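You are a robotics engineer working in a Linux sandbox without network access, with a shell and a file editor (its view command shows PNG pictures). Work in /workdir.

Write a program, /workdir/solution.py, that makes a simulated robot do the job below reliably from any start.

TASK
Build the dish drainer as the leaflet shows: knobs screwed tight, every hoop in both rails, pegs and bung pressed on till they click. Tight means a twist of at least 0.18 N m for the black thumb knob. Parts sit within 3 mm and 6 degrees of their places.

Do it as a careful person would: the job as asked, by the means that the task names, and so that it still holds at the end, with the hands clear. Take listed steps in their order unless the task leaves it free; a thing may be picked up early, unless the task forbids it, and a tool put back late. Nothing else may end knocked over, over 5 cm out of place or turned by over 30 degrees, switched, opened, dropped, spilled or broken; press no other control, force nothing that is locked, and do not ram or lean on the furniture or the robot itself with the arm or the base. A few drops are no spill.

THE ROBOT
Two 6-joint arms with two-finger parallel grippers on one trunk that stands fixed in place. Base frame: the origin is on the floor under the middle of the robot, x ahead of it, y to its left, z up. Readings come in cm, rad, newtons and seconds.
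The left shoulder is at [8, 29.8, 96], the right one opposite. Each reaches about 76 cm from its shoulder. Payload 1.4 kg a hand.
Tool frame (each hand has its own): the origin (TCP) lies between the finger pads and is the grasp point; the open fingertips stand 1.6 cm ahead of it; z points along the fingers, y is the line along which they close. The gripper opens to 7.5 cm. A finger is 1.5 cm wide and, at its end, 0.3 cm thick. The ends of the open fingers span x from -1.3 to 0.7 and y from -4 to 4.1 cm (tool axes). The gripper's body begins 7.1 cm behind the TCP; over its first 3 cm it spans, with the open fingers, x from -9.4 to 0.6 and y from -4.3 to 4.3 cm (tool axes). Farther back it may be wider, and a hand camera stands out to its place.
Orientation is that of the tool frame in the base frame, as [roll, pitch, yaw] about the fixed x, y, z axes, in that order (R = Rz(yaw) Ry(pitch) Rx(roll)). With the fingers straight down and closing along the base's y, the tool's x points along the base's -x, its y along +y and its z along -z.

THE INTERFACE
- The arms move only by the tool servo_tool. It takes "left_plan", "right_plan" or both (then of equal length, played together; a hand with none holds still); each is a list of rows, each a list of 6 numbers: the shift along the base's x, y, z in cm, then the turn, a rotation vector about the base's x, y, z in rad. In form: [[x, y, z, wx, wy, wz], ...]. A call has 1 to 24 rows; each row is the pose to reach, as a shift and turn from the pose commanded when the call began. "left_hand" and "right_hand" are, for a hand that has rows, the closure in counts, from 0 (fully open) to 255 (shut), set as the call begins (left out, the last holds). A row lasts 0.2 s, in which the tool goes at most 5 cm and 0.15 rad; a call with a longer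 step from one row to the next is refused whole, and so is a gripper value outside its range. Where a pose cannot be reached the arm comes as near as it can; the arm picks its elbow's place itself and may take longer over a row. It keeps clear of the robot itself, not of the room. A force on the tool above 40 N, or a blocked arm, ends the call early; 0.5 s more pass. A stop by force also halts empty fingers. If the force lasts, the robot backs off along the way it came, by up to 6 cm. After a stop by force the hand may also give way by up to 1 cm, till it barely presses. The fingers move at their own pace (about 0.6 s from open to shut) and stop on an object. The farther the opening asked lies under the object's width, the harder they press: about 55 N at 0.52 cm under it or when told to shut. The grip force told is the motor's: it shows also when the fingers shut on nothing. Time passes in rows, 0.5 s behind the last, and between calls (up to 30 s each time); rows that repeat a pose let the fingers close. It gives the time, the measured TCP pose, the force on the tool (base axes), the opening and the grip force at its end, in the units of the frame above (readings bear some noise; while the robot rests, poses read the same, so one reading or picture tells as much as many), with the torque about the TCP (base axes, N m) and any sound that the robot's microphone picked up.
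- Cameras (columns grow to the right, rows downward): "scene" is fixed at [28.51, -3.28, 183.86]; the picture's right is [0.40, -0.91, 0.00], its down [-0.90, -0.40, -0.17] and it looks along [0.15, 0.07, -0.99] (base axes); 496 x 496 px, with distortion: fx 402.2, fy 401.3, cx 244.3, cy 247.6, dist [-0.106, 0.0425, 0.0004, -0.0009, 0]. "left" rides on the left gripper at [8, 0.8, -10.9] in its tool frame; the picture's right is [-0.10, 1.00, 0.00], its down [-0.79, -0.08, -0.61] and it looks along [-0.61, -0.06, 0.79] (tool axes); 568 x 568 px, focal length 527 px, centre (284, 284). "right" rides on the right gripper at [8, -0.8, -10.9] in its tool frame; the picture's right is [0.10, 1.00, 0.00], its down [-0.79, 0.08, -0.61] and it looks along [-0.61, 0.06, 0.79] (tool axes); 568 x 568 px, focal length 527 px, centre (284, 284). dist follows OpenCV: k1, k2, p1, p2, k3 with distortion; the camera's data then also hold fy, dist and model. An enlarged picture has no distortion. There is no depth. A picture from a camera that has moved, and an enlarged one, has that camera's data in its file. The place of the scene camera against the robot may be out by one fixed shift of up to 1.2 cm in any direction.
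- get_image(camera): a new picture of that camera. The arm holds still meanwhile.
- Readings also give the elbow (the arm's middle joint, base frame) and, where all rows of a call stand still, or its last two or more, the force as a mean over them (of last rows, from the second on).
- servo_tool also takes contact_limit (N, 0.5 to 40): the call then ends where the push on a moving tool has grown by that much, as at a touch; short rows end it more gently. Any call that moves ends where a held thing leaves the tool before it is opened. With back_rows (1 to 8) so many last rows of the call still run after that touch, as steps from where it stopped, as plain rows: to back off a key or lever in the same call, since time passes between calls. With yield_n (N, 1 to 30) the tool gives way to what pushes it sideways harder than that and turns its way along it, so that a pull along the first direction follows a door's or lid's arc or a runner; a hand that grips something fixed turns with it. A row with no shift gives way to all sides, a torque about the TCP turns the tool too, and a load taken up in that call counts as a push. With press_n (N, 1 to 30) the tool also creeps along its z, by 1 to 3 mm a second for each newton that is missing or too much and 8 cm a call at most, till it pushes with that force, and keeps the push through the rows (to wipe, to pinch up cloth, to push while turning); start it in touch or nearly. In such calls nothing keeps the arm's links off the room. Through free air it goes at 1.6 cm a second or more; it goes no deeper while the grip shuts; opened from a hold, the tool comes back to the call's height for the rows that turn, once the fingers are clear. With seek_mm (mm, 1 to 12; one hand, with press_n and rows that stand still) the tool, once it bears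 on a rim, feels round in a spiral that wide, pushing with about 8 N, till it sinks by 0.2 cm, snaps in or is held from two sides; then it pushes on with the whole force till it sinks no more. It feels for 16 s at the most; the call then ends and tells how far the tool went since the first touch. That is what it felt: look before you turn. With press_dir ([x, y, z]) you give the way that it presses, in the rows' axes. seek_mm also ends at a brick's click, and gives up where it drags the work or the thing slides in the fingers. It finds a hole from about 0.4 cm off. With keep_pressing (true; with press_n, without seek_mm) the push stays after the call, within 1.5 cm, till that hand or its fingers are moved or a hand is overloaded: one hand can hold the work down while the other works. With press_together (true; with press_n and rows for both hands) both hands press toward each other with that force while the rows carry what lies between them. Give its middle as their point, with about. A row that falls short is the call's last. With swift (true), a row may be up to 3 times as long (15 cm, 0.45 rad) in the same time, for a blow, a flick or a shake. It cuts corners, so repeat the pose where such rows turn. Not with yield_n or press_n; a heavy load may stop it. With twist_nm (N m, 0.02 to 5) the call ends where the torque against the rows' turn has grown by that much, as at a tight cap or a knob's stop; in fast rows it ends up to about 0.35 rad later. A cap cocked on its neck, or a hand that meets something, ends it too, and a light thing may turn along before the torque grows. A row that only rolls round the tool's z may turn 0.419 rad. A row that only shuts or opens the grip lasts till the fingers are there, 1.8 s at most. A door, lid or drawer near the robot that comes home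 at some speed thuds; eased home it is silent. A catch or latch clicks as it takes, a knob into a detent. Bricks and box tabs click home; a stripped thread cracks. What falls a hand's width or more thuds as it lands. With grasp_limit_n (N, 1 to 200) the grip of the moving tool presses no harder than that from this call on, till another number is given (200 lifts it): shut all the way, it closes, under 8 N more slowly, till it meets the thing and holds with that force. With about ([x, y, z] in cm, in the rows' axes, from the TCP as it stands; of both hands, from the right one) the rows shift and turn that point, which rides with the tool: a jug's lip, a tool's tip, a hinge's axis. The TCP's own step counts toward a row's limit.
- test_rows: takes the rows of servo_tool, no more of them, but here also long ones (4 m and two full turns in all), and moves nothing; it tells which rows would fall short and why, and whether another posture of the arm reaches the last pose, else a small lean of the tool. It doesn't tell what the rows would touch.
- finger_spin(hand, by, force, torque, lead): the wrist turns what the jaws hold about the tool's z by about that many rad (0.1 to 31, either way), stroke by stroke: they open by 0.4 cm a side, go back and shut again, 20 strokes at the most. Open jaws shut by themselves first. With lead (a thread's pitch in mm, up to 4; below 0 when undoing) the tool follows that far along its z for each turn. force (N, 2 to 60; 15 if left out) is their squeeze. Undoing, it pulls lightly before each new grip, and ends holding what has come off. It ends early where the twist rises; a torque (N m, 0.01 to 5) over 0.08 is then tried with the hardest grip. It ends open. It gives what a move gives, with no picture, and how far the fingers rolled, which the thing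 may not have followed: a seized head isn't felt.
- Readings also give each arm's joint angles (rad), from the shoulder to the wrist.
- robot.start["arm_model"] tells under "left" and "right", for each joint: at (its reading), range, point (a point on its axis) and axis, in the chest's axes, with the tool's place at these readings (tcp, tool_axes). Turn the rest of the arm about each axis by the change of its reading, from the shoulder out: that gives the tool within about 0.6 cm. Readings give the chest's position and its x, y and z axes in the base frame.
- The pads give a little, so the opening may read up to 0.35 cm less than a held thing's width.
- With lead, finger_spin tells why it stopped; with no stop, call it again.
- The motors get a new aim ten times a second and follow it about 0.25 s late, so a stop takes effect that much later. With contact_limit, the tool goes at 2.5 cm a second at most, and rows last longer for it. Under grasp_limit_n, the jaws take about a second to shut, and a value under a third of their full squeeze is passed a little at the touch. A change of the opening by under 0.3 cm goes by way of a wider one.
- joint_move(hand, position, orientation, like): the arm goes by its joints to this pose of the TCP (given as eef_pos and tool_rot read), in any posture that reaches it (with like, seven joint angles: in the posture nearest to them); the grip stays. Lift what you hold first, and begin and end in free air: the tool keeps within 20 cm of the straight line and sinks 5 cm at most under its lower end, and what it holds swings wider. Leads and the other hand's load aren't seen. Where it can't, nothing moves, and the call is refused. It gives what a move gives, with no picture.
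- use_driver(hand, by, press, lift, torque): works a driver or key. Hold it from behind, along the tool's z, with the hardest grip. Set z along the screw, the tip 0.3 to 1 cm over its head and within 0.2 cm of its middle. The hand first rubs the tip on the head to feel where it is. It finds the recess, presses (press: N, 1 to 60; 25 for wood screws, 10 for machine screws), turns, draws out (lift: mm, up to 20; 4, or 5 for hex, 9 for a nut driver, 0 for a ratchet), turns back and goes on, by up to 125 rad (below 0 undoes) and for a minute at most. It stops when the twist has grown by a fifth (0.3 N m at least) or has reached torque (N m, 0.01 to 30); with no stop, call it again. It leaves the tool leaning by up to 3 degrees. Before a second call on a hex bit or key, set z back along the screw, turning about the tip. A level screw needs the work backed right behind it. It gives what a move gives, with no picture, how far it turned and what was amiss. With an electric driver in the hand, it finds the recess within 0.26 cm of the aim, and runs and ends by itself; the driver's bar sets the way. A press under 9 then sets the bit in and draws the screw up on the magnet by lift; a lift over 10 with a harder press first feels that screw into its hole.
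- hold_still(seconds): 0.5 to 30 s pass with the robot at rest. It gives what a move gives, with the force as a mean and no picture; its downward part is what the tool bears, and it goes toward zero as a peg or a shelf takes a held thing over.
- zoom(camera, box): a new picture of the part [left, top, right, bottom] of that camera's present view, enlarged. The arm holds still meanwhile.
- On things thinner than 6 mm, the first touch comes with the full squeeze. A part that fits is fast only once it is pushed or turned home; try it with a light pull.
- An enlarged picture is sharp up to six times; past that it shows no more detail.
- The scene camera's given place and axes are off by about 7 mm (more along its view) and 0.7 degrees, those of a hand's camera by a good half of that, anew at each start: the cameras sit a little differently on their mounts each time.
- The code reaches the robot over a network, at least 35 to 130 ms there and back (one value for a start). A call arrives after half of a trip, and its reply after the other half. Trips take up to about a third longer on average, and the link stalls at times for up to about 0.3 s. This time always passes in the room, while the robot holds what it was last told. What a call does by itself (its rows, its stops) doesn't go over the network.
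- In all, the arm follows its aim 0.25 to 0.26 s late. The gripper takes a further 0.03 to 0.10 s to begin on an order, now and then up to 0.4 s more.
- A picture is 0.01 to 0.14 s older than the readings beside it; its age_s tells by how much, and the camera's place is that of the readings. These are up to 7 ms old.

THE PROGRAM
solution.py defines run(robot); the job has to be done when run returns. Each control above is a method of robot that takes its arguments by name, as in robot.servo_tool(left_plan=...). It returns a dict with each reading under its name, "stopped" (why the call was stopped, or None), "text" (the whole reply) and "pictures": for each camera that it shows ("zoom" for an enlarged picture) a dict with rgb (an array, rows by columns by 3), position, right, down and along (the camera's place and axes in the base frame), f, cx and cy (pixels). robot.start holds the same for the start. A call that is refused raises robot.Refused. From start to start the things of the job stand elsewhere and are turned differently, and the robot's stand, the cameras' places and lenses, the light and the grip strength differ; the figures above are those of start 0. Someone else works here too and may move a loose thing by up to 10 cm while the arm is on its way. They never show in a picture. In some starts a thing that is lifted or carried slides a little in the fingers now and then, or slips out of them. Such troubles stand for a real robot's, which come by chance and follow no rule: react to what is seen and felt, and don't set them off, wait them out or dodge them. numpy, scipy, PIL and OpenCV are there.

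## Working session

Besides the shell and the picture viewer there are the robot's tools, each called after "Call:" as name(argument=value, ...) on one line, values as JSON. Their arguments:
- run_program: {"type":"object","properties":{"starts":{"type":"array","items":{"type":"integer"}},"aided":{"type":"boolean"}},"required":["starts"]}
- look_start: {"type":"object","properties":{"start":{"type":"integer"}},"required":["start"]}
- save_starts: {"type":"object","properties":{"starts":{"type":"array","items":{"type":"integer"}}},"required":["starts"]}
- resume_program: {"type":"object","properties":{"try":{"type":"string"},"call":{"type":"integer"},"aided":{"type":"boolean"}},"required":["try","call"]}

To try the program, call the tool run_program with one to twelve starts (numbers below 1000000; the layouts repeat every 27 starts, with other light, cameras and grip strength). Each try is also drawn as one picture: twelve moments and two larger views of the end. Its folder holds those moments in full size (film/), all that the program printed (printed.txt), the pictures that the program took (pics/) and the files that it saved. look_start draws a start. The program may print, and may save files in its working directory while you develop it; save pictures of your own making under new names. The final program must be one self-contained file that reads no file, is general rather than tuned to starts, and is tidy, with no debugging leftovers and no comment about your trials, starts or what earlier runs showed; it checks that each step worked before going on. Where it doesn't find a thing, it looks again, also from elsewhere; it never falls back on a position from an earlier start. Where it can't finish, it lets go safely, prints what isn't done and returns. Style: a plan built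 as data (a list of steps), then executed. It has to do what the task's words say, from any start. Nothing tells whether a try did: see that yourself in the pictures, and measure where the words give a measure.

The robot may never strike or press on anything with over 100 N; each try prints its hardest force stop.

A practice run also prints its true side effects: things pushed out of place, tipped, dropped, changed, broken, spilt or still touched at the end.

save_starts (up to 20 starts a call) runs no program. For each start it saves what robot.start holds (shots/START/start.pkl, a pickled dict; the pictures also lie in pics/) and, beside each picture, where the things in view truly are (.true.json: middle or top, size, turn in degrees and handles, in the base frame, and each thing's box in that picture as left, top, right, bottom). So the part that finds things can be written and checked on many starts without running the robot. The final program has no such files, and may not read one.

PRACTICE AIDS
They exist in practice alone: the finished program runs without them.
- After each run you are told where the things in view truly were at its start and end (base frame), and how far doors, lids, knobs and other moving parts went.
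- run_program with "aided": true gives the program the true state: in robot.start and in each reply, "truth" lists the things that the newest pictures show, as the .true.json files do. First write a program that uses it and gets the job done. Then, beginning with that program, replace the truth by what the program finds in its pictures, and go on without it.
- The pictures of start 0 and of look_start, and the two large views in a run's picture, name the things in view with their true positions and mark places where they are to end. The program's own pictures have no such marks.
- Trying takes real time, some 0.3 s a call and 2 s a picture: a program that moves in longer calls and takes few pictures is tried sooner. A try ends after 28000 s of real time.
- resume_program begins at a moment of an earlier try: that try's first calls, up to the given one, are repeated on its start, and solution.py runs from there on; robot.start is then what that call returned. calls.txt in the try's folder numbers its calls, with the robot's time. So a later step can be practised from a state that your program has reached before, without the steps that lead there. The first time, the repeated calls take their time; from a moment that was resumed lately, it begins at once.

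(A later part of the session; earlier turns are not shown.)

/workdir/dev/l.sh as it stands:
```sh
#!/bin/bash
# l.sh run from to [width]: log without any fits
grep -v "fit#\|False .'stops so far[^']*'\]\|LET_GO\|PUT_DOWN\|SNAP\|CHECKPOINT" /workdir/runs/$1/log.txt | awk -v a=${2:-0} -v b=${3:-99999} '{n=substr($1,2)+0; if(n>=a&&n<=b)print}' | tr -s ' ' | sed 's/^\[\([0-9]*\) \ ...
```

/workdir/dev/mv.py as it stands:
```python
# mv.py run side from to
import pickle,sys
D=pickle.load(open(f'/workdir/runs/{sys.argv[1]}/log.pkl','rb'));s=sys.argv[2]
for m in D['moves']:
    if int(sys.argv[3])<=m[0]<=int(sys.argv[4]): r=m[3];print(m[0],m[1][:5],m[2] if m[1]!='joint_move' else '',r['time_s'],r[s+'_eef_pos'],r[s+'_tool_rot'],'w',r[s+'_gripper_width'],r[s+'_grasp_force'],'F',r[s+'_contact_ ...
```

```bash
cd /workdir && for r in 142 145; do sh dev/l.sh 035_start$r 0 9999 130 | grep -A3 "PULL_BASE" | grep -v "^--" | head -12;  grep "refind Assembly" runs/035_start$r/log.txt | awk '{if(!($2 in s)){s[$2]=1; print}}' | tr -s ' ' | cut -c1-130 | head -5; done; n=$(grep -m1 PULL_BASE runs/035_start142/log.txt | sed 's/^\[\([0-9]*\).*/\1/'); python dev/mv.py 035_start142 left $n $((n+60)) | head -50;  python dev/mv.py 035_start142 right $n $((n+60)) | head -30
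```

```text
198 p64 PULL_BASE right [-14. -8. 0.]
212 p65 CHECK_PLACE BASE@[41.67 -3.62 73.63] T0
215 p66 PULL_BASE right [-3. -1. 0.]
228 p67 CHECK_PLACE BASE@[40.85 -3.8 73.63] T0
231 p68 PULL_BASE right [-1. -2. 0.]
244 p69 CHECK_PLACE BASE@[40.39 -4.48 73.63] T0
247 p70 ===== mount rail 1
247 p70 EXAMINE rail@[41.84 48.05 73.2] T0
[147 p52 363s] fit#1188 refind Assembly s=0.65 n=1216 at [45.73 35.02 73.53] d=[-0.26 -0.02 -0.1 0.04 -0.14 -0.14]
[215 p66 517s] fit#1255 refind Assembly s=0.66 n=453 at [42.07 -3.43 73.67] d=[ 0.4 0.19 0.05 0.02 -0.07 -1.28]
[231 p68 552s] fit#1273 refind Assembly s=0.63 n=451 at [40.81 -3.57 73.71] d=[-0.04 0.24 0.09 0.21 0.14 0.3 ]
[247 p70 584s] fit#1283 refind Assembly s=0.55 n=416 at [40.88 -4.75 73.66] d=[ 0.49 -0.26 0.03 -0.02 0.02 -0.73]
282 p99 PULL_BASE left [-11. 2. 0.]
297 p100 CHECK_PLACE BASE@[43.51 11.73 72.88] T0
300 p101 PULL_BASE left [-3. 0. 0.]
313 p102 CHECK_PLACE BASE@[41.95 11.49 72.88] T0
316 p103 ===== mount rail 1
316 p103 EXAMINE rail@[43.42 58.67 72.33] T0
[232 p87 518s] fit#1472 refind Assembly s=0.68 n=1087 at [46.81 41.35 72.57] d=[-0.26 -0.14 -0.32 0.39 0.14 0.27]
[300 p101 671s] fit#1547 refind Assembly s=0.77 n=323 at [43.63 11.76 72.85] d=[ 0.12 0.02 -0.04 -0.08 0.05 -1.45]
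[316 p103 704s] fit#1557 refind Assembly s=0.77 n=316 at [42.14 11.4 72.87] d=[ 0.19 -0.09 -0.01 -0.09 0.07 -1.7 ]
198 servo {} 482.5 [22.51, 30.0, 103.27] [3.135, 0.339, 3.112] w 3.46 0.0 F [0.7, 0.7, 0.6]  
199 servo {'right_hand': 173} 484.3 [22.51, 30.0, 103.27] [3.135, 0.339, 3.112] w 3.46 0.2 F [0.2, 0.7, 0.7]  
200 servo {} 487.9 [22.51, 30.0, 103.27] [3.135, 0.339, 3.112] w 3.46 0.1 F [1.3, 0.2, 0.2]  
202 servo {} 490.4 [22.51, 30.0, 103.27] [3.135, 0.339, 3.112] w 3.46 0.2 F [-0.2, 1.5, 0.2]  
203 servo {} 492.2 [22.5, 30.0, 103.27] [3.135, 0.339, 3.112] w 3.46 0.0 F [-0.4, 1.1, 0.6]  
204 servo {'right_hand': 255} 493.4 [22.5, 30.0, 103.26] [3.135, 0.339, 3.112] w 3.46 0.1 F [0.5, 0.3, 1.0]  
205 servo {} 498.8 [22.5, 30.0, 103.26] [3.135, 0.339, 3.112] w 3.46 0.1 F [-0.2, 0.1, -0.4]  
206 servo {} 500.3 [22.5, 30.0, 103.27] [3.135, 0.339, 3.112] w 3.46 0.0 F [0.0, 0.6, 0.2]  
207 servo {} 502.1 [22.5, 30.0, 103.26] [3.135, 0.339, 3.112] w 3.46 0.1 F [-0.4, 1.1, -0.2]  
208 servo {} 503.9 [22.49, 30.0, 103.26] [3.135, 0.339, 3.112] w 3.46 0.0 F [0.5, 0.3, 0.7]  
209 servo {} 505.7 [22.49, 30.0, 103.26] [3.135, 0.337, 3.112] w 3.46 0.2 F [0.4, -0.2, -0.1]  
210 servo {} 509.3 [22.49, 30.0, 103.26] [3.135, 0.337, 3.114] w 3.46 0.0 F [-0.1, 0.3, -0.9]  
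211 servo {'right_hand': 187} 510.4 [22.49, 30.0, 103.26] [3.135, 0.337, 3.114] w 3.46 0.0 F [0.7, 1.4, 0.3]  
212 servo {} 511.8 [22.49, 30.0, 103.26] [3.135, 0.337, 3.114] w 3.46 0.1 F [0.7, 0.9, -0.1]  
213 servo {'right_hand': 0} 513.2 [22.49, 30.0, 103.26] [3.135, 0.337, 3.114] w 3.46 0.0 F [0.0, 0.6, 0.4]  
214 servo {} 516.9 [22.49, 30.01, 103.26] [3.135, 0.337, 3.114] w 3.46 0.0 F [0.2, 1.0, -0.1]  
216 servo {'right_hand': 173} 523.6 [22.48, 30.01, 103.26] [3.135, 0.337, 3.114] w 3.46 0.0 F [0.5, 1.0, -0.1]  
217 servo {} 527.4 [22.48, 30.01, 103.26] [3.135, 0.337, 3.114] w 3.46 0.0 F [0.1, 0.5, 0.2]  
219 servo {} 529.6 [22.48, 30.01, 103.26] [3.135, 0.337, 3.114] w 3.46 0.1 F [0.7, 0.1, -0.1]  
220 servo {} 531.4 [22.48, 30.01, 103.26] [3.135, 0.337, 3.114] w 3.46 0.1 F [0.0, 1.6, 0.9]  
221 servo {'right_hand': 255} 532.6 [22.48, 30.01, 103.26] [3.135, 0.337, 3.114] w 3.46 0.1 F [-0.7, -0.4, 0.0]  
222 servo {} 534.8 [22.45, 30.03, 103.25] [3.135, 0.337, 3.114] w 3.46 0.0 F [-0.5, 0.6, -0.2]  
223 servo {} 536.5 [22.45, 30.03, 103.25] [3.135, 0.337, 3.114] w 3.46 0.2 F [0.3, 0.2, 0.0]  
224 servo {} 538.3 [22.45, 30.03, 103.25] [3.135, 0.337, 3.114] w 3.46 0.0 F [-0.1, 0.6, 0.0]  
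225 servo {} 539.9 [22.45, 30.03, 103.25] [3.135, 0.337, 3.114] w 3.46 0.1 F [0.6, 0.4, 0.1]  
226 servo {} 542.9 [22.45, 30.03, 103.25] [3.135, 0.337, 3.114] w 3.46 0.0 F [0.2, 1.0, -0.2]  
227 servo {'right_hand': 187} 544.1 [22.45, 30.03, 103.25] [3.135, 0.337, 3.114] w 3.46 0.1 F [0.3, 1.2, 1.1]  
228 servo {} 545.5 [22.45, 30.03, 103.25] [3.135, 0.337, 3.114] w 3.46 0.0 F [0.7, 0.3, 0.2]  
229 servo {'right_hand': 0} 546.8 [22.45, 30.03, 103.25] [3.135, 0.337, 3.114] w 3.46 0.0 F [0.1, 0.6, -0.6]  
230 servo {} 551.5 [22.44, 30.03, 103.25] [3.135, 0.337, 3.114] w 3.46 0.1 F [1.0, 0.7, 0.4]  
232 servo {'right_hand': 173} 557.4 [22.44, 30.03, 103.25] [3.135, 0.337, 3.114] w 3.46 0.1 F [-0.2, 1.1, 0.6]  
233 servo {} 562.0 [22.44, 30.03, 103.25] [3.135, 0.337, 3.114] w 3.46 0.1 F [-0.1, -0.1, 0.0]  
235 servo {} 564.1 [22.44, 30.03, 103.25] [3.135, 0.337, 3.114] w 3.46 0.1 F [-0.2, -0.4, -0.2]  
236 servo {} 565.9 [22.44, 30.03, 103.25] [3.135, 0.337, 3.114] w 3.46 0.0 F [-0.6, 0.5, 0.0]  
237 servo {'right_hand': 255} 567.1 [22.44, 30.03, 103.25] [3.135, 0.337, 3.114] w 3.46 0.0 F [0.5, 1.1, 0.3]  
238 servo {} 568.9 [22.44, 30.03, 103.25] [3.135, 0.337, 3.114] w 3.46 0.0 F [0.0, -0.3, 0.1]  
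239 servo {} 570.3 [22.44, 30.03, 103.25] [3.135, 0.337, 3.114] w 3.46 0.2 F [-0.2, 1.1, 0.7]  
240 servo {} 571.6 [22.43, 30.03, 103.25] [3.135, 0.337, 3.115] w 3.46 0.0 F [0.2, 0.4, 0.1]  
241 servo {} 573.0 [22.43, 30.03, 103.25] [3.135, 0.337, 3.114] w 3.46 0.3 F [0.4, 0.7, 0.4]  
242 servo {} 575.6 [22.43, 30.03, 103.25] [3.134, 0.337, 3.116] w 3.46 0.0 F [0.2, 0.1, -1.2]  
243 servo {'right_hand': 187} 576.8 [22.43, 30.03, 103.25] [3.134, 0.337, 3.116] w 3.46 0.1 F [0.0, 0.0, -0.4]  
244 servo {} 578.1 [22.43, 30.03, 103.25] [3.134, 0.337, 3.116] w 3.46 0.0 F [-0.7, 0.7, 1.0]  
245 servo {'right_hand': 0} 579.5 [22.43, 30.03, 103.25] [3.134, 0.337, 3.116] w 3.46 0.0 F [-1.2, 0.8, -0.6]  
246 servo {} 584.0 [22.43, 30.04, 103.25] [3.134, 0.337, 3.116] w 3.46 0.1 F [0.2, 0.5, 0.2]  
248 servo {} 588.7 [22.43, 30.03, 103.25] [3.134, 0.337, 3.116] w 3.46 0.0 F [1.3, 1.4, -1.0]  
249 servo {'left_hand': 0} 589.9 [22.4, 30.04, 103.29] [3.134, 0.339, 3.116] w 7.47 0.1 F [0.1, 0.1, 0.5]  
250 joint  590.8 [22.41, 30.04, 103.28] [3.134, 0.339, 3.116] w 7.47 0.1 F [0.7, 0.6, 0.2]  
251 servo {} 593.5 [30.15, 39.33, 90.72] [2.983, 0.307, -2.587] w 7.47 0.1 F [-1.3, -1.0, 1.8]  
253 servo {'left_hand': 105} 597.2 [30.13, 39.36, 90.71] [2.982, 0.307, -2.581] w 4.41 0.1 F [3.1, -0.4, 2.2]  
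254 servo {} 601.0 [42.29, 49.9, 80.32] [3.138, 0.248, 3.129] w 4.41 0.0 F [-2.6, -2.0, 1.8]  
198 servo {} 482.5 [40.42, -27.84, 80.89] [-3.116, -0.015, -1.508] w 3.73 0.1 F [0.1, -0.3, -3.8]  
199 servo {'right_hand': 173} 484.3 [40.43, -27.8, 80.9] [-3.115, -0.016, -1.506] w 2.44 0.1 F [3.3, 1.0, -3.7]  
200 servo {} 487.9 [45.02, 0.25, 81.98] [-3.086, 0.136, -1.482] w 2.44 0.0 F [-9.7, -7.8, -0.1]  
202 servo {} 490.4 [45.02, -0.39, 78.53] [-3.094, 0.129, -1.492] w 2.44 0.0 F [-1.4, -0.8, 2.6]  
203 servo {} 492.2 [45.04, -0.4, 77.59] [-3.094, 0.131, -1.494] w 2.44 0.1 F [-1.0, -0.2, 3.4]  
204 servo {'right_hand': 255} 493.4 [45.08, -0.38, 77.49] [-3.092, 0.129, -1.491] w 0.39 56.1 F [-9.3, -7.7, 0.7]  
205 servo {} 498.8 [34.28, -6.14, 77.15] [-3.031, 0.19, -1.484] w 0.41 56.6 F [12.0, 7.0, 4.2]  
206 servo {} 500.3 [32.7, -6.97, 77.14] [-3.03, 0.192, -1.487] w 0.41 55.4 F [11.0, 6.2, 4.7]  
207 servo {} 502.1 [32.62, -7.06, 77.07] [-3.037, 0.196, -1.487] w 0.41 55.7 F [12.5, 8.3, 9.5]  
208 servo {} 503.9 [32.49, -7.09, 76.95] [-3.037, 0.196, -1.489] w 0.4 56.4 F [14.0, 10.1, 13.7]  
209 servo {} 505.7 [32.35, -7.13, 76.89] [-3.04, 0.199, -1.485] w 0.4 56.5 F [11.5, 7.2, 15.5]  
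210 servo {} 509.3 [33.12, -6.72, 77.27] [-3.007, 0.211, -1.485] w 0.4 56.1 F [2.9, -0.8, 5.0]  
211 servo {'right_hand': 187} 510.4 [32.63, -7.04, 77.16] [-3.028, 0.202, -1.489] w 2.02 0.0 F [-0.3, -0.5, 3.0]  
212 servo {} 511.8 [32.63, -7.09, 81.2] [-3.031, 0.201, -1.489] w 2.02 0.1 F [1.5, 0.2, -3.2]  
213 servo {'right_hand': 0} 513.2 [32.46, -7.22, 81.31] [-3.037, 0.197, -1.491] w 7.46 0.1 F [4.5, 4.7, -1.7]  
214 servo {} 516.9 [41.97, -26.02, 94.63] [-2.686, 0.174, -1.155] w 7.46 0.0 F [4.8, 1.0, 0.1]  
216 servo {'right_hand': 173} 523.6 [41.93, -25.98, 94.62] [-2.688, 0.174, -1.152] w 2.34 0.1 F [4.3, -0.6, 1.4]  
217 servo {} 527.4 [33.49, -3.88, 81.73] [-3.105, 0.015, -1.51] w 2.34 0.0 F [-4.0, -5.2, 0.3]  
219 servo {} 529.6 [33.19, -4.39, 78.36] [-3.112, 0.009, -1.513] w 2.34 0.1 F [-1.1, -0.2, 3.3]  
220 servo {} 531.4 [33.24, -4.39, 77.29] [-3.112, 0.011, -1.513] w 2.34 0.1 F [-0.3, 0.1, 3.6]  
221 servo {'right_hand': 255} 532.6 [33.3, -4.31, 77.32] [-3.103, 0.009, -1.511] w 0.38 56.4 F [0.4, 1.1, 3.3]  
222 servo {} 534.8 [32.12, -4.54, 77.14] [-3.023, 0.03, -1.501] w 0.43 55.7 F [12.7, 5.5, 6.2]  
223 servo {} 536.5 [32.0, -4.56, 77.09] [-3.025, 0.028, -1.501] w 0.43 56.1 F [14.7, 6.5, 8.0]  
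224 servo {} 538.3 [31.89, -4.6, 77.02] [-3.026, 0.028, -1.499] w 0.43 56.3 F [15.4, 7.5, 10.7]  
225 servo {} 539.9 [31.43, -4.77, 76.99] [-3.037, 0.023, -1.497] w 0.43 56.0 F [17.5, 10.0, 13.0]  
226 servo {} 542.9 [32.11, -4.45, 77.27] [-3.011, 0.03, -1.501] w 0.43 56.1 F [-0.6, -5.4, 2.9]  
227 servo {'right_hand': 187} 544.1 [31.78, -4.56, 77.17] [-3.025, 0.029, -1.499] w 2.04 0.0 F [0.2, -1.0, 3.4]  
228 servo {} 545.5 [31.69, -4.67, 81.23] [-3.028, 0.028, -1.497] w 2.04 0.1 F [1.1, -0.4, -3.5]  
229 servo {'right_hand': 0} 546.8 [31.53, -4.75, 81.29] [-3.033, 0.021, -1.496] w 7.53 0.0 F [4.0, 5.0, -2.4]  
230 servo {} 551.5 [43.83, -29.34, 90.82] [2.962, 0.438, -1.787] w 7.53 0.0 F [-0.7, 0.4, -0.1]  
```

```bash
cd /workdir && wc -l src/*.py && cat src/g_building.py
```

```text
   157 src/a_geometry.py
   285 src/b_vision.py
   242 src/c_parts.py
   245 src/d_arm.py
   474 src/e_bench.py
   537 src/f_handling.py
   399 src/g_building.py
  2339 total
# ---------------------------------------------------------------- building

# A seat is a part's place on the base. At entry above it the part meets its guides with
# its feet (points of the part); it is then laid down, screwed or clicked on.
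Seat = namedtuple("Seat", "part pose entry fasten feet", defaults=([(0, 0, 0)],))
RAIL_TOP = FLOOR + 2.0
SEATS = (
    [Seat(RAIL, pose((x, 5.5, FLOOR), rot(Z * 90 * DEG)), STUD_TOP - FLOOR, "lay", [11.5 * X, -11.5 * X])
     for x in (5, -5)]
    + [Seat(KNOB, pose((*stud, RAIL_TOP)), STUD_TOP - RAIL_TOP, "screw") for stud in STUDS]
    + [Seat(BUNG, pose((*DRAIN, DRAIN_TOP - 0.86)), 0.86, "click")]
    + [Seat(HOOP, pose((0, 5.5 + y, FLOOR)), 2.0, "lay", [5 * X, -5 * X]) for y in HOOP_HOLES]
    + [Seat(CUP, pose((*RING, FLOOR)), RING_TOP - FLOOR, "lay")]
    + [Seat(DIVIDER, pose((*RING, FLOOR + 0.2)), 7.8, "lay")]
    + [Seat(PEG, pose((*pin, FLOOR)), PIN_TOP - FLOOR, "click") for pin in PINS]
)
TURNING_GRIP = min(KNOB.grips, key=lambda grip: grip.cost)
KNOB_CLEARANCE = 0.4  # the hand turns a knob as if it stood this much higher, clear of the rail
TIGHT = 0.42  # N m as read, which includes the friction of the wrist
# A picture tells least along the line of sight. Each try at a seat gives how far off in
# that direction the hand first looks from (None: no extra look), and how far off it aims.
TRIES = ((0, 0), (None, 0), (-7, 0.15), (8, -0.15), (0, 0.3), (None, -0.3))
GIVE = 1 / 30  # cm per N that the hand yields without the readings showing it
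STEEPEST = {"lay": 23, "screw": 0, "click": 15}  # the most pitch, in degrees, of a grip that mounts a part
SEATED = {"lay": 0.4, "screw": 0.25, "click": 0.25}  # the most that a seated part may seem to stand proud
UPRIGHT = 1.6 * DEG  # a hoop that leans more in the play of its holes is set straight


def seated(seat, offset):
    return offset[2] < SEATED[seat.fasten] and abs(offset[5]) < 4 * DEG


class Builder(Handler):
    """Puts the parts on the base."""

    def find_bench(self):
        for arm in self.arms:
            self.choose_home(arm)
        with self.keeping_high():
            self.call_on(None)
        self.find_base()
        self.find_mat()
        self.find_leaflet()

    def calibrate_arms(self):
        with self.keeping_high():
            for arm in self.arms:
                self.call_on(arm)
                self.calibrate(arm)
        shift = np.mean([arm.errors[FOOT] for arm in self.arms], axis=0)
        self.furniture.update({name: Solid(solid.points + shift) for name, solid in TRUNK.items()})

    def plan_mount(self, thing, seat):
        place = self.base.pose @ seat.pose
        arms = [self.nearest_arm(place[:3, 3])] if seat.fasten == "screw" else self.arms
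        grips = [grip for grip in seat.part.grips
                 if abs(grip.pitch) <= STEEPEST[seat.fasten] and abs(grip.point[0]) < 5]
        holds, ends = self.holds(thing, grips, arms), seat.part.alike(place)
        if thing.mounted and holds:
            return holds[0]._replace(end=min(ends, key=lambda end: norm(change(holds[0].start, end))))
        return self.plan_move(thing, holds, ends, seat.entry + 3)

    def relay_places(self, thing, seat, lane):
        """Free places between the arms from which a thing could be mounted."""
        middle = min(apply(self.base.pose, np.outer(np.arange(-15, 16), Y)), key=lambda point: abs(point[1]))
        for ends in itertools.islice(self.free_places(thing, np.eye(3), middle, 18, [lane]), 24):
            now, thing.pose = thing.pose, ends[0]
            move = self.plan_mount(thing, seat)
            thing.pose = now
            if move:
                yield ends

    def fetch(self, seat):
        """Picks up a part in a grip that can mount it, after clearing its seat and putting it handy."""
        place = self.base.pose @ seat.pose
        arm, lane = self.nearest_arm(place[:3, 3]), self.lane(seat.part, place, Z)
        for _ in range(8):
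            blocking = self.in_lane(lane, self.loose())
            thing = min(blocking or self.loose(seat.part),
                        key=lambda thing: (thing.shape is seat.part, norm((thing.middle - arm.chain.foot)[:2])))
            if not self.locate(thing):
                continue
            if thing.shape is seat.part and len(blocking) < 2:
                if move := self.plan_mount(thing, seat):
                    self.pick(thing, move)
                    return move
                if self.nearest_arm(thing.middle) is not arm and self.carry(
                        thing, self.holds(thing, seat.part.grips, self.arms), self.relay_places(thing, seat, lane)):
                    continue
            self.shift(thing, [lane])
        raise Trouble(f"the {seat.part.name} cannot be gripped as it has to be")

    def above(self, arm, seat, height):
        """The tool's pose that holds the part so high above its seat."""
        return self.base.pose @ raised(seat.pose, height) @ inv(arm.hold)

    def standoff(self, arm, seat):
        """Where the feet of the held part are, seen from their places."""
        return apply(inv(self.base.pose @ seat.pose) @ arm.tool @ arm.hold, seat.feet) - seat.feet

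    def sight(self, arm, seat, doubt=1.0):
        """Measures the held part and the base in one picture; returns the part's height."""
        view = arm.look()
        if not self.check_hold(arm, view) and not arm.held.mounted:
            raise Trouble(f"the {seat.part.name} is not seen in the fingers")
        self.track_base(view, seat.pose[:3, 3], doubt)
        return self.standoff(arm, seat)[:, 2].max()

    def take_bearings(self, arm, seat, aside):
        """Sights the seat from well above it, and from so far aside if there is room."""
        tool = self.above(arm, seat, seat.entry + 3)
        shifted = pose(aside * unit(tool[:3, 0] * [1, 1, 0])) @ tool
        self.travel(arm, shifted if arm.room(shifted) > 0.1 and self.arm_gap(arm, shifted) > 2 else tool)
        self.sight(arm, seat, 2.0)

    def sink(self, arm, seat, height):
        """Lowers the part straight down toward a height; returns the height that it gets to."""
        arm.line(raised(arm.aim, min((self.above(arm, seat, height) - arm.aim)[2, 3], 0)), 0.3, rest=1)
        return self.standoff(arm, seat)[:, 2].max()

    def approach(self, arm, seat, aside):
        """Lowers the part to just over its guides, aiming off by what the soft arm lags sideways."""
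        high, low = (self.above(arm, seat, seat.entry + height) for height in (2.2, 1.1))
        arm.play(between(arm.aim, high, 0.6) + between(high, low, 0.3), rest=3)
        self.sight(arm, seat)
        for height in (0.7, 0.3):
            lag = 0.8 * change(arm.tool, arm.aim) * [1, 1, 0, 0, 0, 1]
            tool = self.above(arm, seat, seat.entry + height) @ pose(aside * X)
            arm.line(changed(tool, np.clip(lag, -0.5, 0.5)), 0.2, rest=2)

    def enter(self, arm, seat, feel):
        """Tries to get the part onto its guides, if need be by feeling round; tells whether it went."""
        if seat.fasten == "click":
            return self.snap(arm, 22, seek_mm=4) or self.sight(arm, seat) < seat.entry - 0.5
        if self.sink(arm, seat, seat.entry - 0.8) > seat.entry - 0.35:
            if not feel:
                return False
            arm.press(8, seek_mm=4)
            return self.enter(arm, seat, feel=False)
        deeper = max(seat.entry - 1.6, 0)
        return (seat.fasten == "screw"
                or self.sink(arm, seat, deeper) + GIVE * arm.read("contact_force")[2] < deeper + 0.8)

    def insert(self, arm, seat):
        """Brings the held part over its seat and onto its guides."""
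        if seat.fasten == "screw":
            seat = max(self.strokes(arm, seat), key=len)[0]
        for tries, (lookout, aside) in enumerate(TRIES):
            if lookout is not None:
                self.take_bearings(arm, seat, lookout)
            if norm(rotvec(arm.hold @ arm.grip.tool)) > 15 * DEG:
                raise Trouble(f"the {seat.part.name} has turned in the fingers")
            self.approach(arm, seat, aside)
            if self.enter(arm, seat, feel=tries > 0 and seat.part in (RAIL, KNOB)):
                arm.held.mounted = True
                return
        raise Trouble(f"the {seat.part.name} does not go in")

    def lay(self, arm, seat):
        """Lowers the part all the way; one that sticks is pressed down."""
        arm.line(self.above(arm, seat, -0.1), 0.3, rest=2)
        for force, options in ((0, {}), (3, {}), (8, {}), (10, {"seek_mm": 3})):
            if force:
                arm.press(force, **options)
            if self.sight(arm, seat) < 0.2:
                return
        arm.held.mounted = False
        raise Trouble(f"the {seat.part.name} does not go down")

    def snap(self, arm, force, **options):
        """Presses; tells whether a click was heard."""
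        self.link.heard = ""
        arm.press(force, **options)
        return "snap" in self.link.heard or "click" in self.link.heard

    def click(self, arm, seat):
        if "snap" in self.link.heard or "click" in self.link.heard:
            return
        if not (self.snap(arm, 30, rest=15) or self.sight(arm, seat) < 0.15):
            arm.held.mounted = False
            raise Trouble(f"the {seat.part.name} does not click")

    def strokes(self, arm, seat):
        """The clockwise rows of seats through which the hand can turn a knob."""
        rows, hand = [[]], whole_hand(5.4)
        for yaw in np.arange(0, 4 * np.pi, 0.14):
            turned = seat._replace(pose=seat.pose @ turn(-Z * yaw))
            tool = self.above(arm, turned, 0.2)
            if min(arm.room(tool), arm.room(raised(tool, 4))) > 0.06 and self.gap(hand, tool, [arm.held]) > 0.25:
                rows[-1].append(turned)
            else:
                rows.append([])
        rows = [row for row in rows if len(row) >= 5]
        if not rows:
            raise Trouble("there is no room to turn the knob")
        return rows

    def present_stroke(self, arm, seat):
        def merit(row):
            return len(row) - 100 * min(norm(change(arm.aim, self.above(arm, each, 0))[3:]) for each in row)

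        return max(self.strokes(arm, seat), key=merit)

    def seating(self, thing, seat, view):
        """How a part sits on its guides, as a shift and turn from its seat; None if it is not seen there."""
        self.track_base(view, seat.pose[:3, 3])
        thing.pose = self.base.pose @ seat.pose
        spread = (0.04, 0.04, 0.3, 2 if seat.part is HOOP else 0.7, 0.7, 8 if seat.part is DIVIDER else 0.5)
        fits = [fit(seat.part, raised(thing.pose, height), [view], spread, self.bodies(thing), thing.pose)
                for height in (0, min(seat.entry, 1.2) / 2)]
        found = fits[int(fits[1].support > fits[0].support + 0.03)]
        return change(np.eye(4), inv(thing.pose) @ found.pose) if found.support > 0.35 else None

    def regrip(self, arm, row):
        """Turns the open hand back along a row and takes the knob again; returns the knob's height."""
        arm.set_opening(5.4)
        arm.play([self.above(arm, seat, KNOB_CLEARANCE) for seat in row[::2][::-1]], rest=3, swift=True)
        offset = self.seating(arm.held, row[0], arm.look())
        if offset is None:
            raise Trouble("the knob is not on its stud")
        if norm(self.standoff(arm, row[0]) - Z * KNOB_CLEARANCE) > 0.25:
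            arm.line(self.above(arm, row[0], KNOB_CLEARANCE), rest=2)
        arm.set_opening(0)
        if not arm.gripping:
            raise Trouble("the fingers missed the knob")
        return offset[2]

    def ahead(self, arm, row, height):
        """The tool's poses along what is left of a row."""
        tools = [self.above(arm, seat, height) for seat in row]
        return tools[np.argmin([norm(change(arm.aim, tool)[3:]) for tool in tools]) + 1:]

    def tighten(self, arm, row):
        """Turns on by little until the knob is tight; tells whether the row sufficed."""
        for tool in self.ahead(arm, row, KNOB_CLEARANCE):
            arm.play([tool], rest=2)
            if arm.read("torque")[2] > TIGHT:
                return True
        return False

    def screw(self, arm, seat):
        """Turns a knob down stroke by stroke; each stroke draws the loose base back to where it stood."""
        anchor = self.base.pose @ seat.pose
        arm.play(self.ahead(arm, self.present_stroke(arm, seat), 0.2)[:24], twist_nm=0.25)
        arm.grip, arm.hold = TURNING_GRIP, inv(TURNING_GRIP.tool)
        for _ in range(500 // len(self.present_stroke(arm, seat))):
            row = self.present_stroke(arm, seat)
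            height = self.regrip(arm, row)
            drift = change(anchor, self.base.pose @ seat.pose)[:3] * [1, 1, 0]
            tools = [pose(-np.clip(drift, -0.4, 0.4)) @ tool for tool in self.ahead(arm, row, KNOB_CLEARANCE)]
            if height > 0.2:
                arm.play(tools[1::2], swift=True)
            elif arm.play(tools[:24], twist_nm=0.15) and self.tighten(arm, row):
                return
        raise Trouble("the knob does not get tight")

    def inspect(self, thing, seat, view=None):
        """The seating of a part that was left on its guides; a doubtful one is seen from more sides."""
        offsets = []
        for k in range(3):
            if k or not view:
                points = apply(thing.pose, seat.part.inner)
                view = self.close_view(points, 20 + seat.part.radius, self.bodies(thing), view)
            offset = self.seating(thing, seat, view)
            self.level(self.base)
            if offset is not None:
                offsets.append(offset)
                if seated(seat, offset) or len(offsets) > 1:
                    break
        if not offsets:
            thing.mounted = thing.sure = False
            raise Trouble(f"the {seat.part.name} is not in its place")
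        return offsets[-1]

    def occupant(self, seat):
        """The part that an earlier attempt left on a seat, if any."""
        place = (self.base.pose @ seat.pose)[:3, 3]
        return next((thing for thing in self.all_of(seat.part)
                     if thing.mounted and norm((thing.pose[:3, 3] - place)[:2]) < 1.4), None)

    def take_again(self, thing, seat, offset):
        """Grips a part that is already on its guides."""
        thing.pose = self.base.pose @ seat.pose @ pose(Z * offset[2], rot(Z * offset[5]))
        move = self.plan_mount(thing, seat)
        if not move:
            raise Trouble(f"the {seat.part.name} cannot be gripped again")
        self.grasp(thing, move)
        return move

    def straighten(self, hoop, seat, offset):
        """Tips a leaning hoop a little past upright, which slides its feet to the middle of their holes."""
        arm = self.take_again(hoop, seat, offset).arm
        place = self.base.pose @ seat.pose
        goal = turn(-np.sign(offset[3]) * UPRIGHT * place[:3, 0], place[:3, 3]) @ hoop.pose @ inv(arm.hold)
        arm.line(goal, rest=3)
        arm.line(changed(goal, 0.8 * change(arm.tool, goal)), rest=2)
        self.let_go(arm)
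        return self.inspect(hoop, seat, arm.look())

    def mount(self, seat):
        thing = self.occupant(seat)
        move = self.take_again(thing, seat, self.inspect(thing, seat)) if thing else self.fetch(seat)
        arm, thing, seat = move.arm, move.arm.held, seat._replace(pose=inv(self.base.pose) @ move.end)
        self.link.heard = ""
        if not thing.mounted:
            self.insert(arm, seat)
        getattr(self, seat.fasten)(arm, seat)
        self.let_go(arm)
        offset = self.inspect(thing, seat, arm.look())
        for _ in range(2):
            if seat.part is HOOP and abs(offset[3]) > UPRIGHT:
                offset = self.straighten(thing, seat, offset)
        if not seated(seat, offset):
            raise Trouble(f"the {seat.part.name} does not sit right")
        thing.finished = True

    def lift_clear(self, arm):
        for _ in range(5):
            higher = (raised if arm.held else backed)(arm.tool, 2.5)
            if arm is self.at_work and self.arm_gap(arm, arm.tool) < 2.0 and arm.room(higher) > 0.02:
                arm.line(higher, 0.6)

    def stow(self, arm):
        """Puts what the hand holds on any free place."""
        thing, grip = arm.held, arm.grip._replace(tool=inv(arm.hold))
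        for rest in thing.shape.rests:
            places = self.free_places(thing, rest[:3, :3], arm.chain.foot + 34 * X, 36)
            if thing.shape is HOOP:
                places = ([slot] for slot in self.empty_slots(thing))
            for ends in itertools.islice(places, 20):
                _, end = self.reach(arm, thing, grip, [T for end in ends for T in thing.shape.alike(end)],
                                    grip.release, ignore=[thing])
                if end is not None:
                    return self.put_down(arm, end)
        self.put_down(arm, thing.origin)

    def free_hands(self):
        """Gets the hands empty and clear."""
        for arm in self.arms:
            if arm.held and (arm.held.mounted or not arm.gripping):
                if not arm.held.mounted:
                    T = arm.tool @ arm.hold
                    arm.held.pose, arm.held.sure = raised(T, -self.floor_gap(arm.held.shape, T)), False
                arm.held = None
            if not arm.held and arm.read("grasp_force") > 3:
                arm.set_opening(min(arm.opening + 1.0, OPEN))
            self.lift_clear(arm)
            if arm.held:
                self.stow(arm)

    def recover(self):
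        """Finds out how things stand after a failed attempt."""
        self.free_hands()
        if self.stand:
            with self.keeping_high():
                self.check_place(self.base)
            self.take_inventory()

    def withdraw(self):
        self.free_hands()
        self.call_on(None)

    def attempt(self, step):
        """Carries out a step, trying again after a trouble; tells whether it is done."""
        for tries in range(5):
            try:
                if tries:
                    self.recover()
                step.action(self, *step.arguments)
                return True
            except Trouble as trouble:
                print(f"{step.name}: {trouble}")
        return False


# ---------------------------------------------------------------- the plan

Step = namedtuple("Step", "name action arguments", defaults=((),))
WITHDRAW = Step("take the hands away", Builder.withdraw)
PLAN = [
    Step("find the base and the table", Builder.find_bench),
    Step("calibrate the arms", Builder.calibrate_arms),
    Step("find the parts", Builder.take_inventory),
    Step("bring the base within reach", Builder.bring_base_near),
    *(Step(f"mount {part.name} {number}", Builder.mount, (seat,))
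      for part, seats in itertools.groupby(SEATS, key=lambda seat: seat.part)
      for number, seat in enumerate(seats, 1)),
    WITHDRAW,
]


def run(robot):
    builder = Builder(robot)
    for done, step in enumerate(PLAN):
        if not builder.attempt(step):
            builder.attempt(WITHDRAW)
            print("Not done:", ", ".join(step.name for step in PLAN[done:-1] or [step]))
            return
    print("The dish drainer is built.")
```

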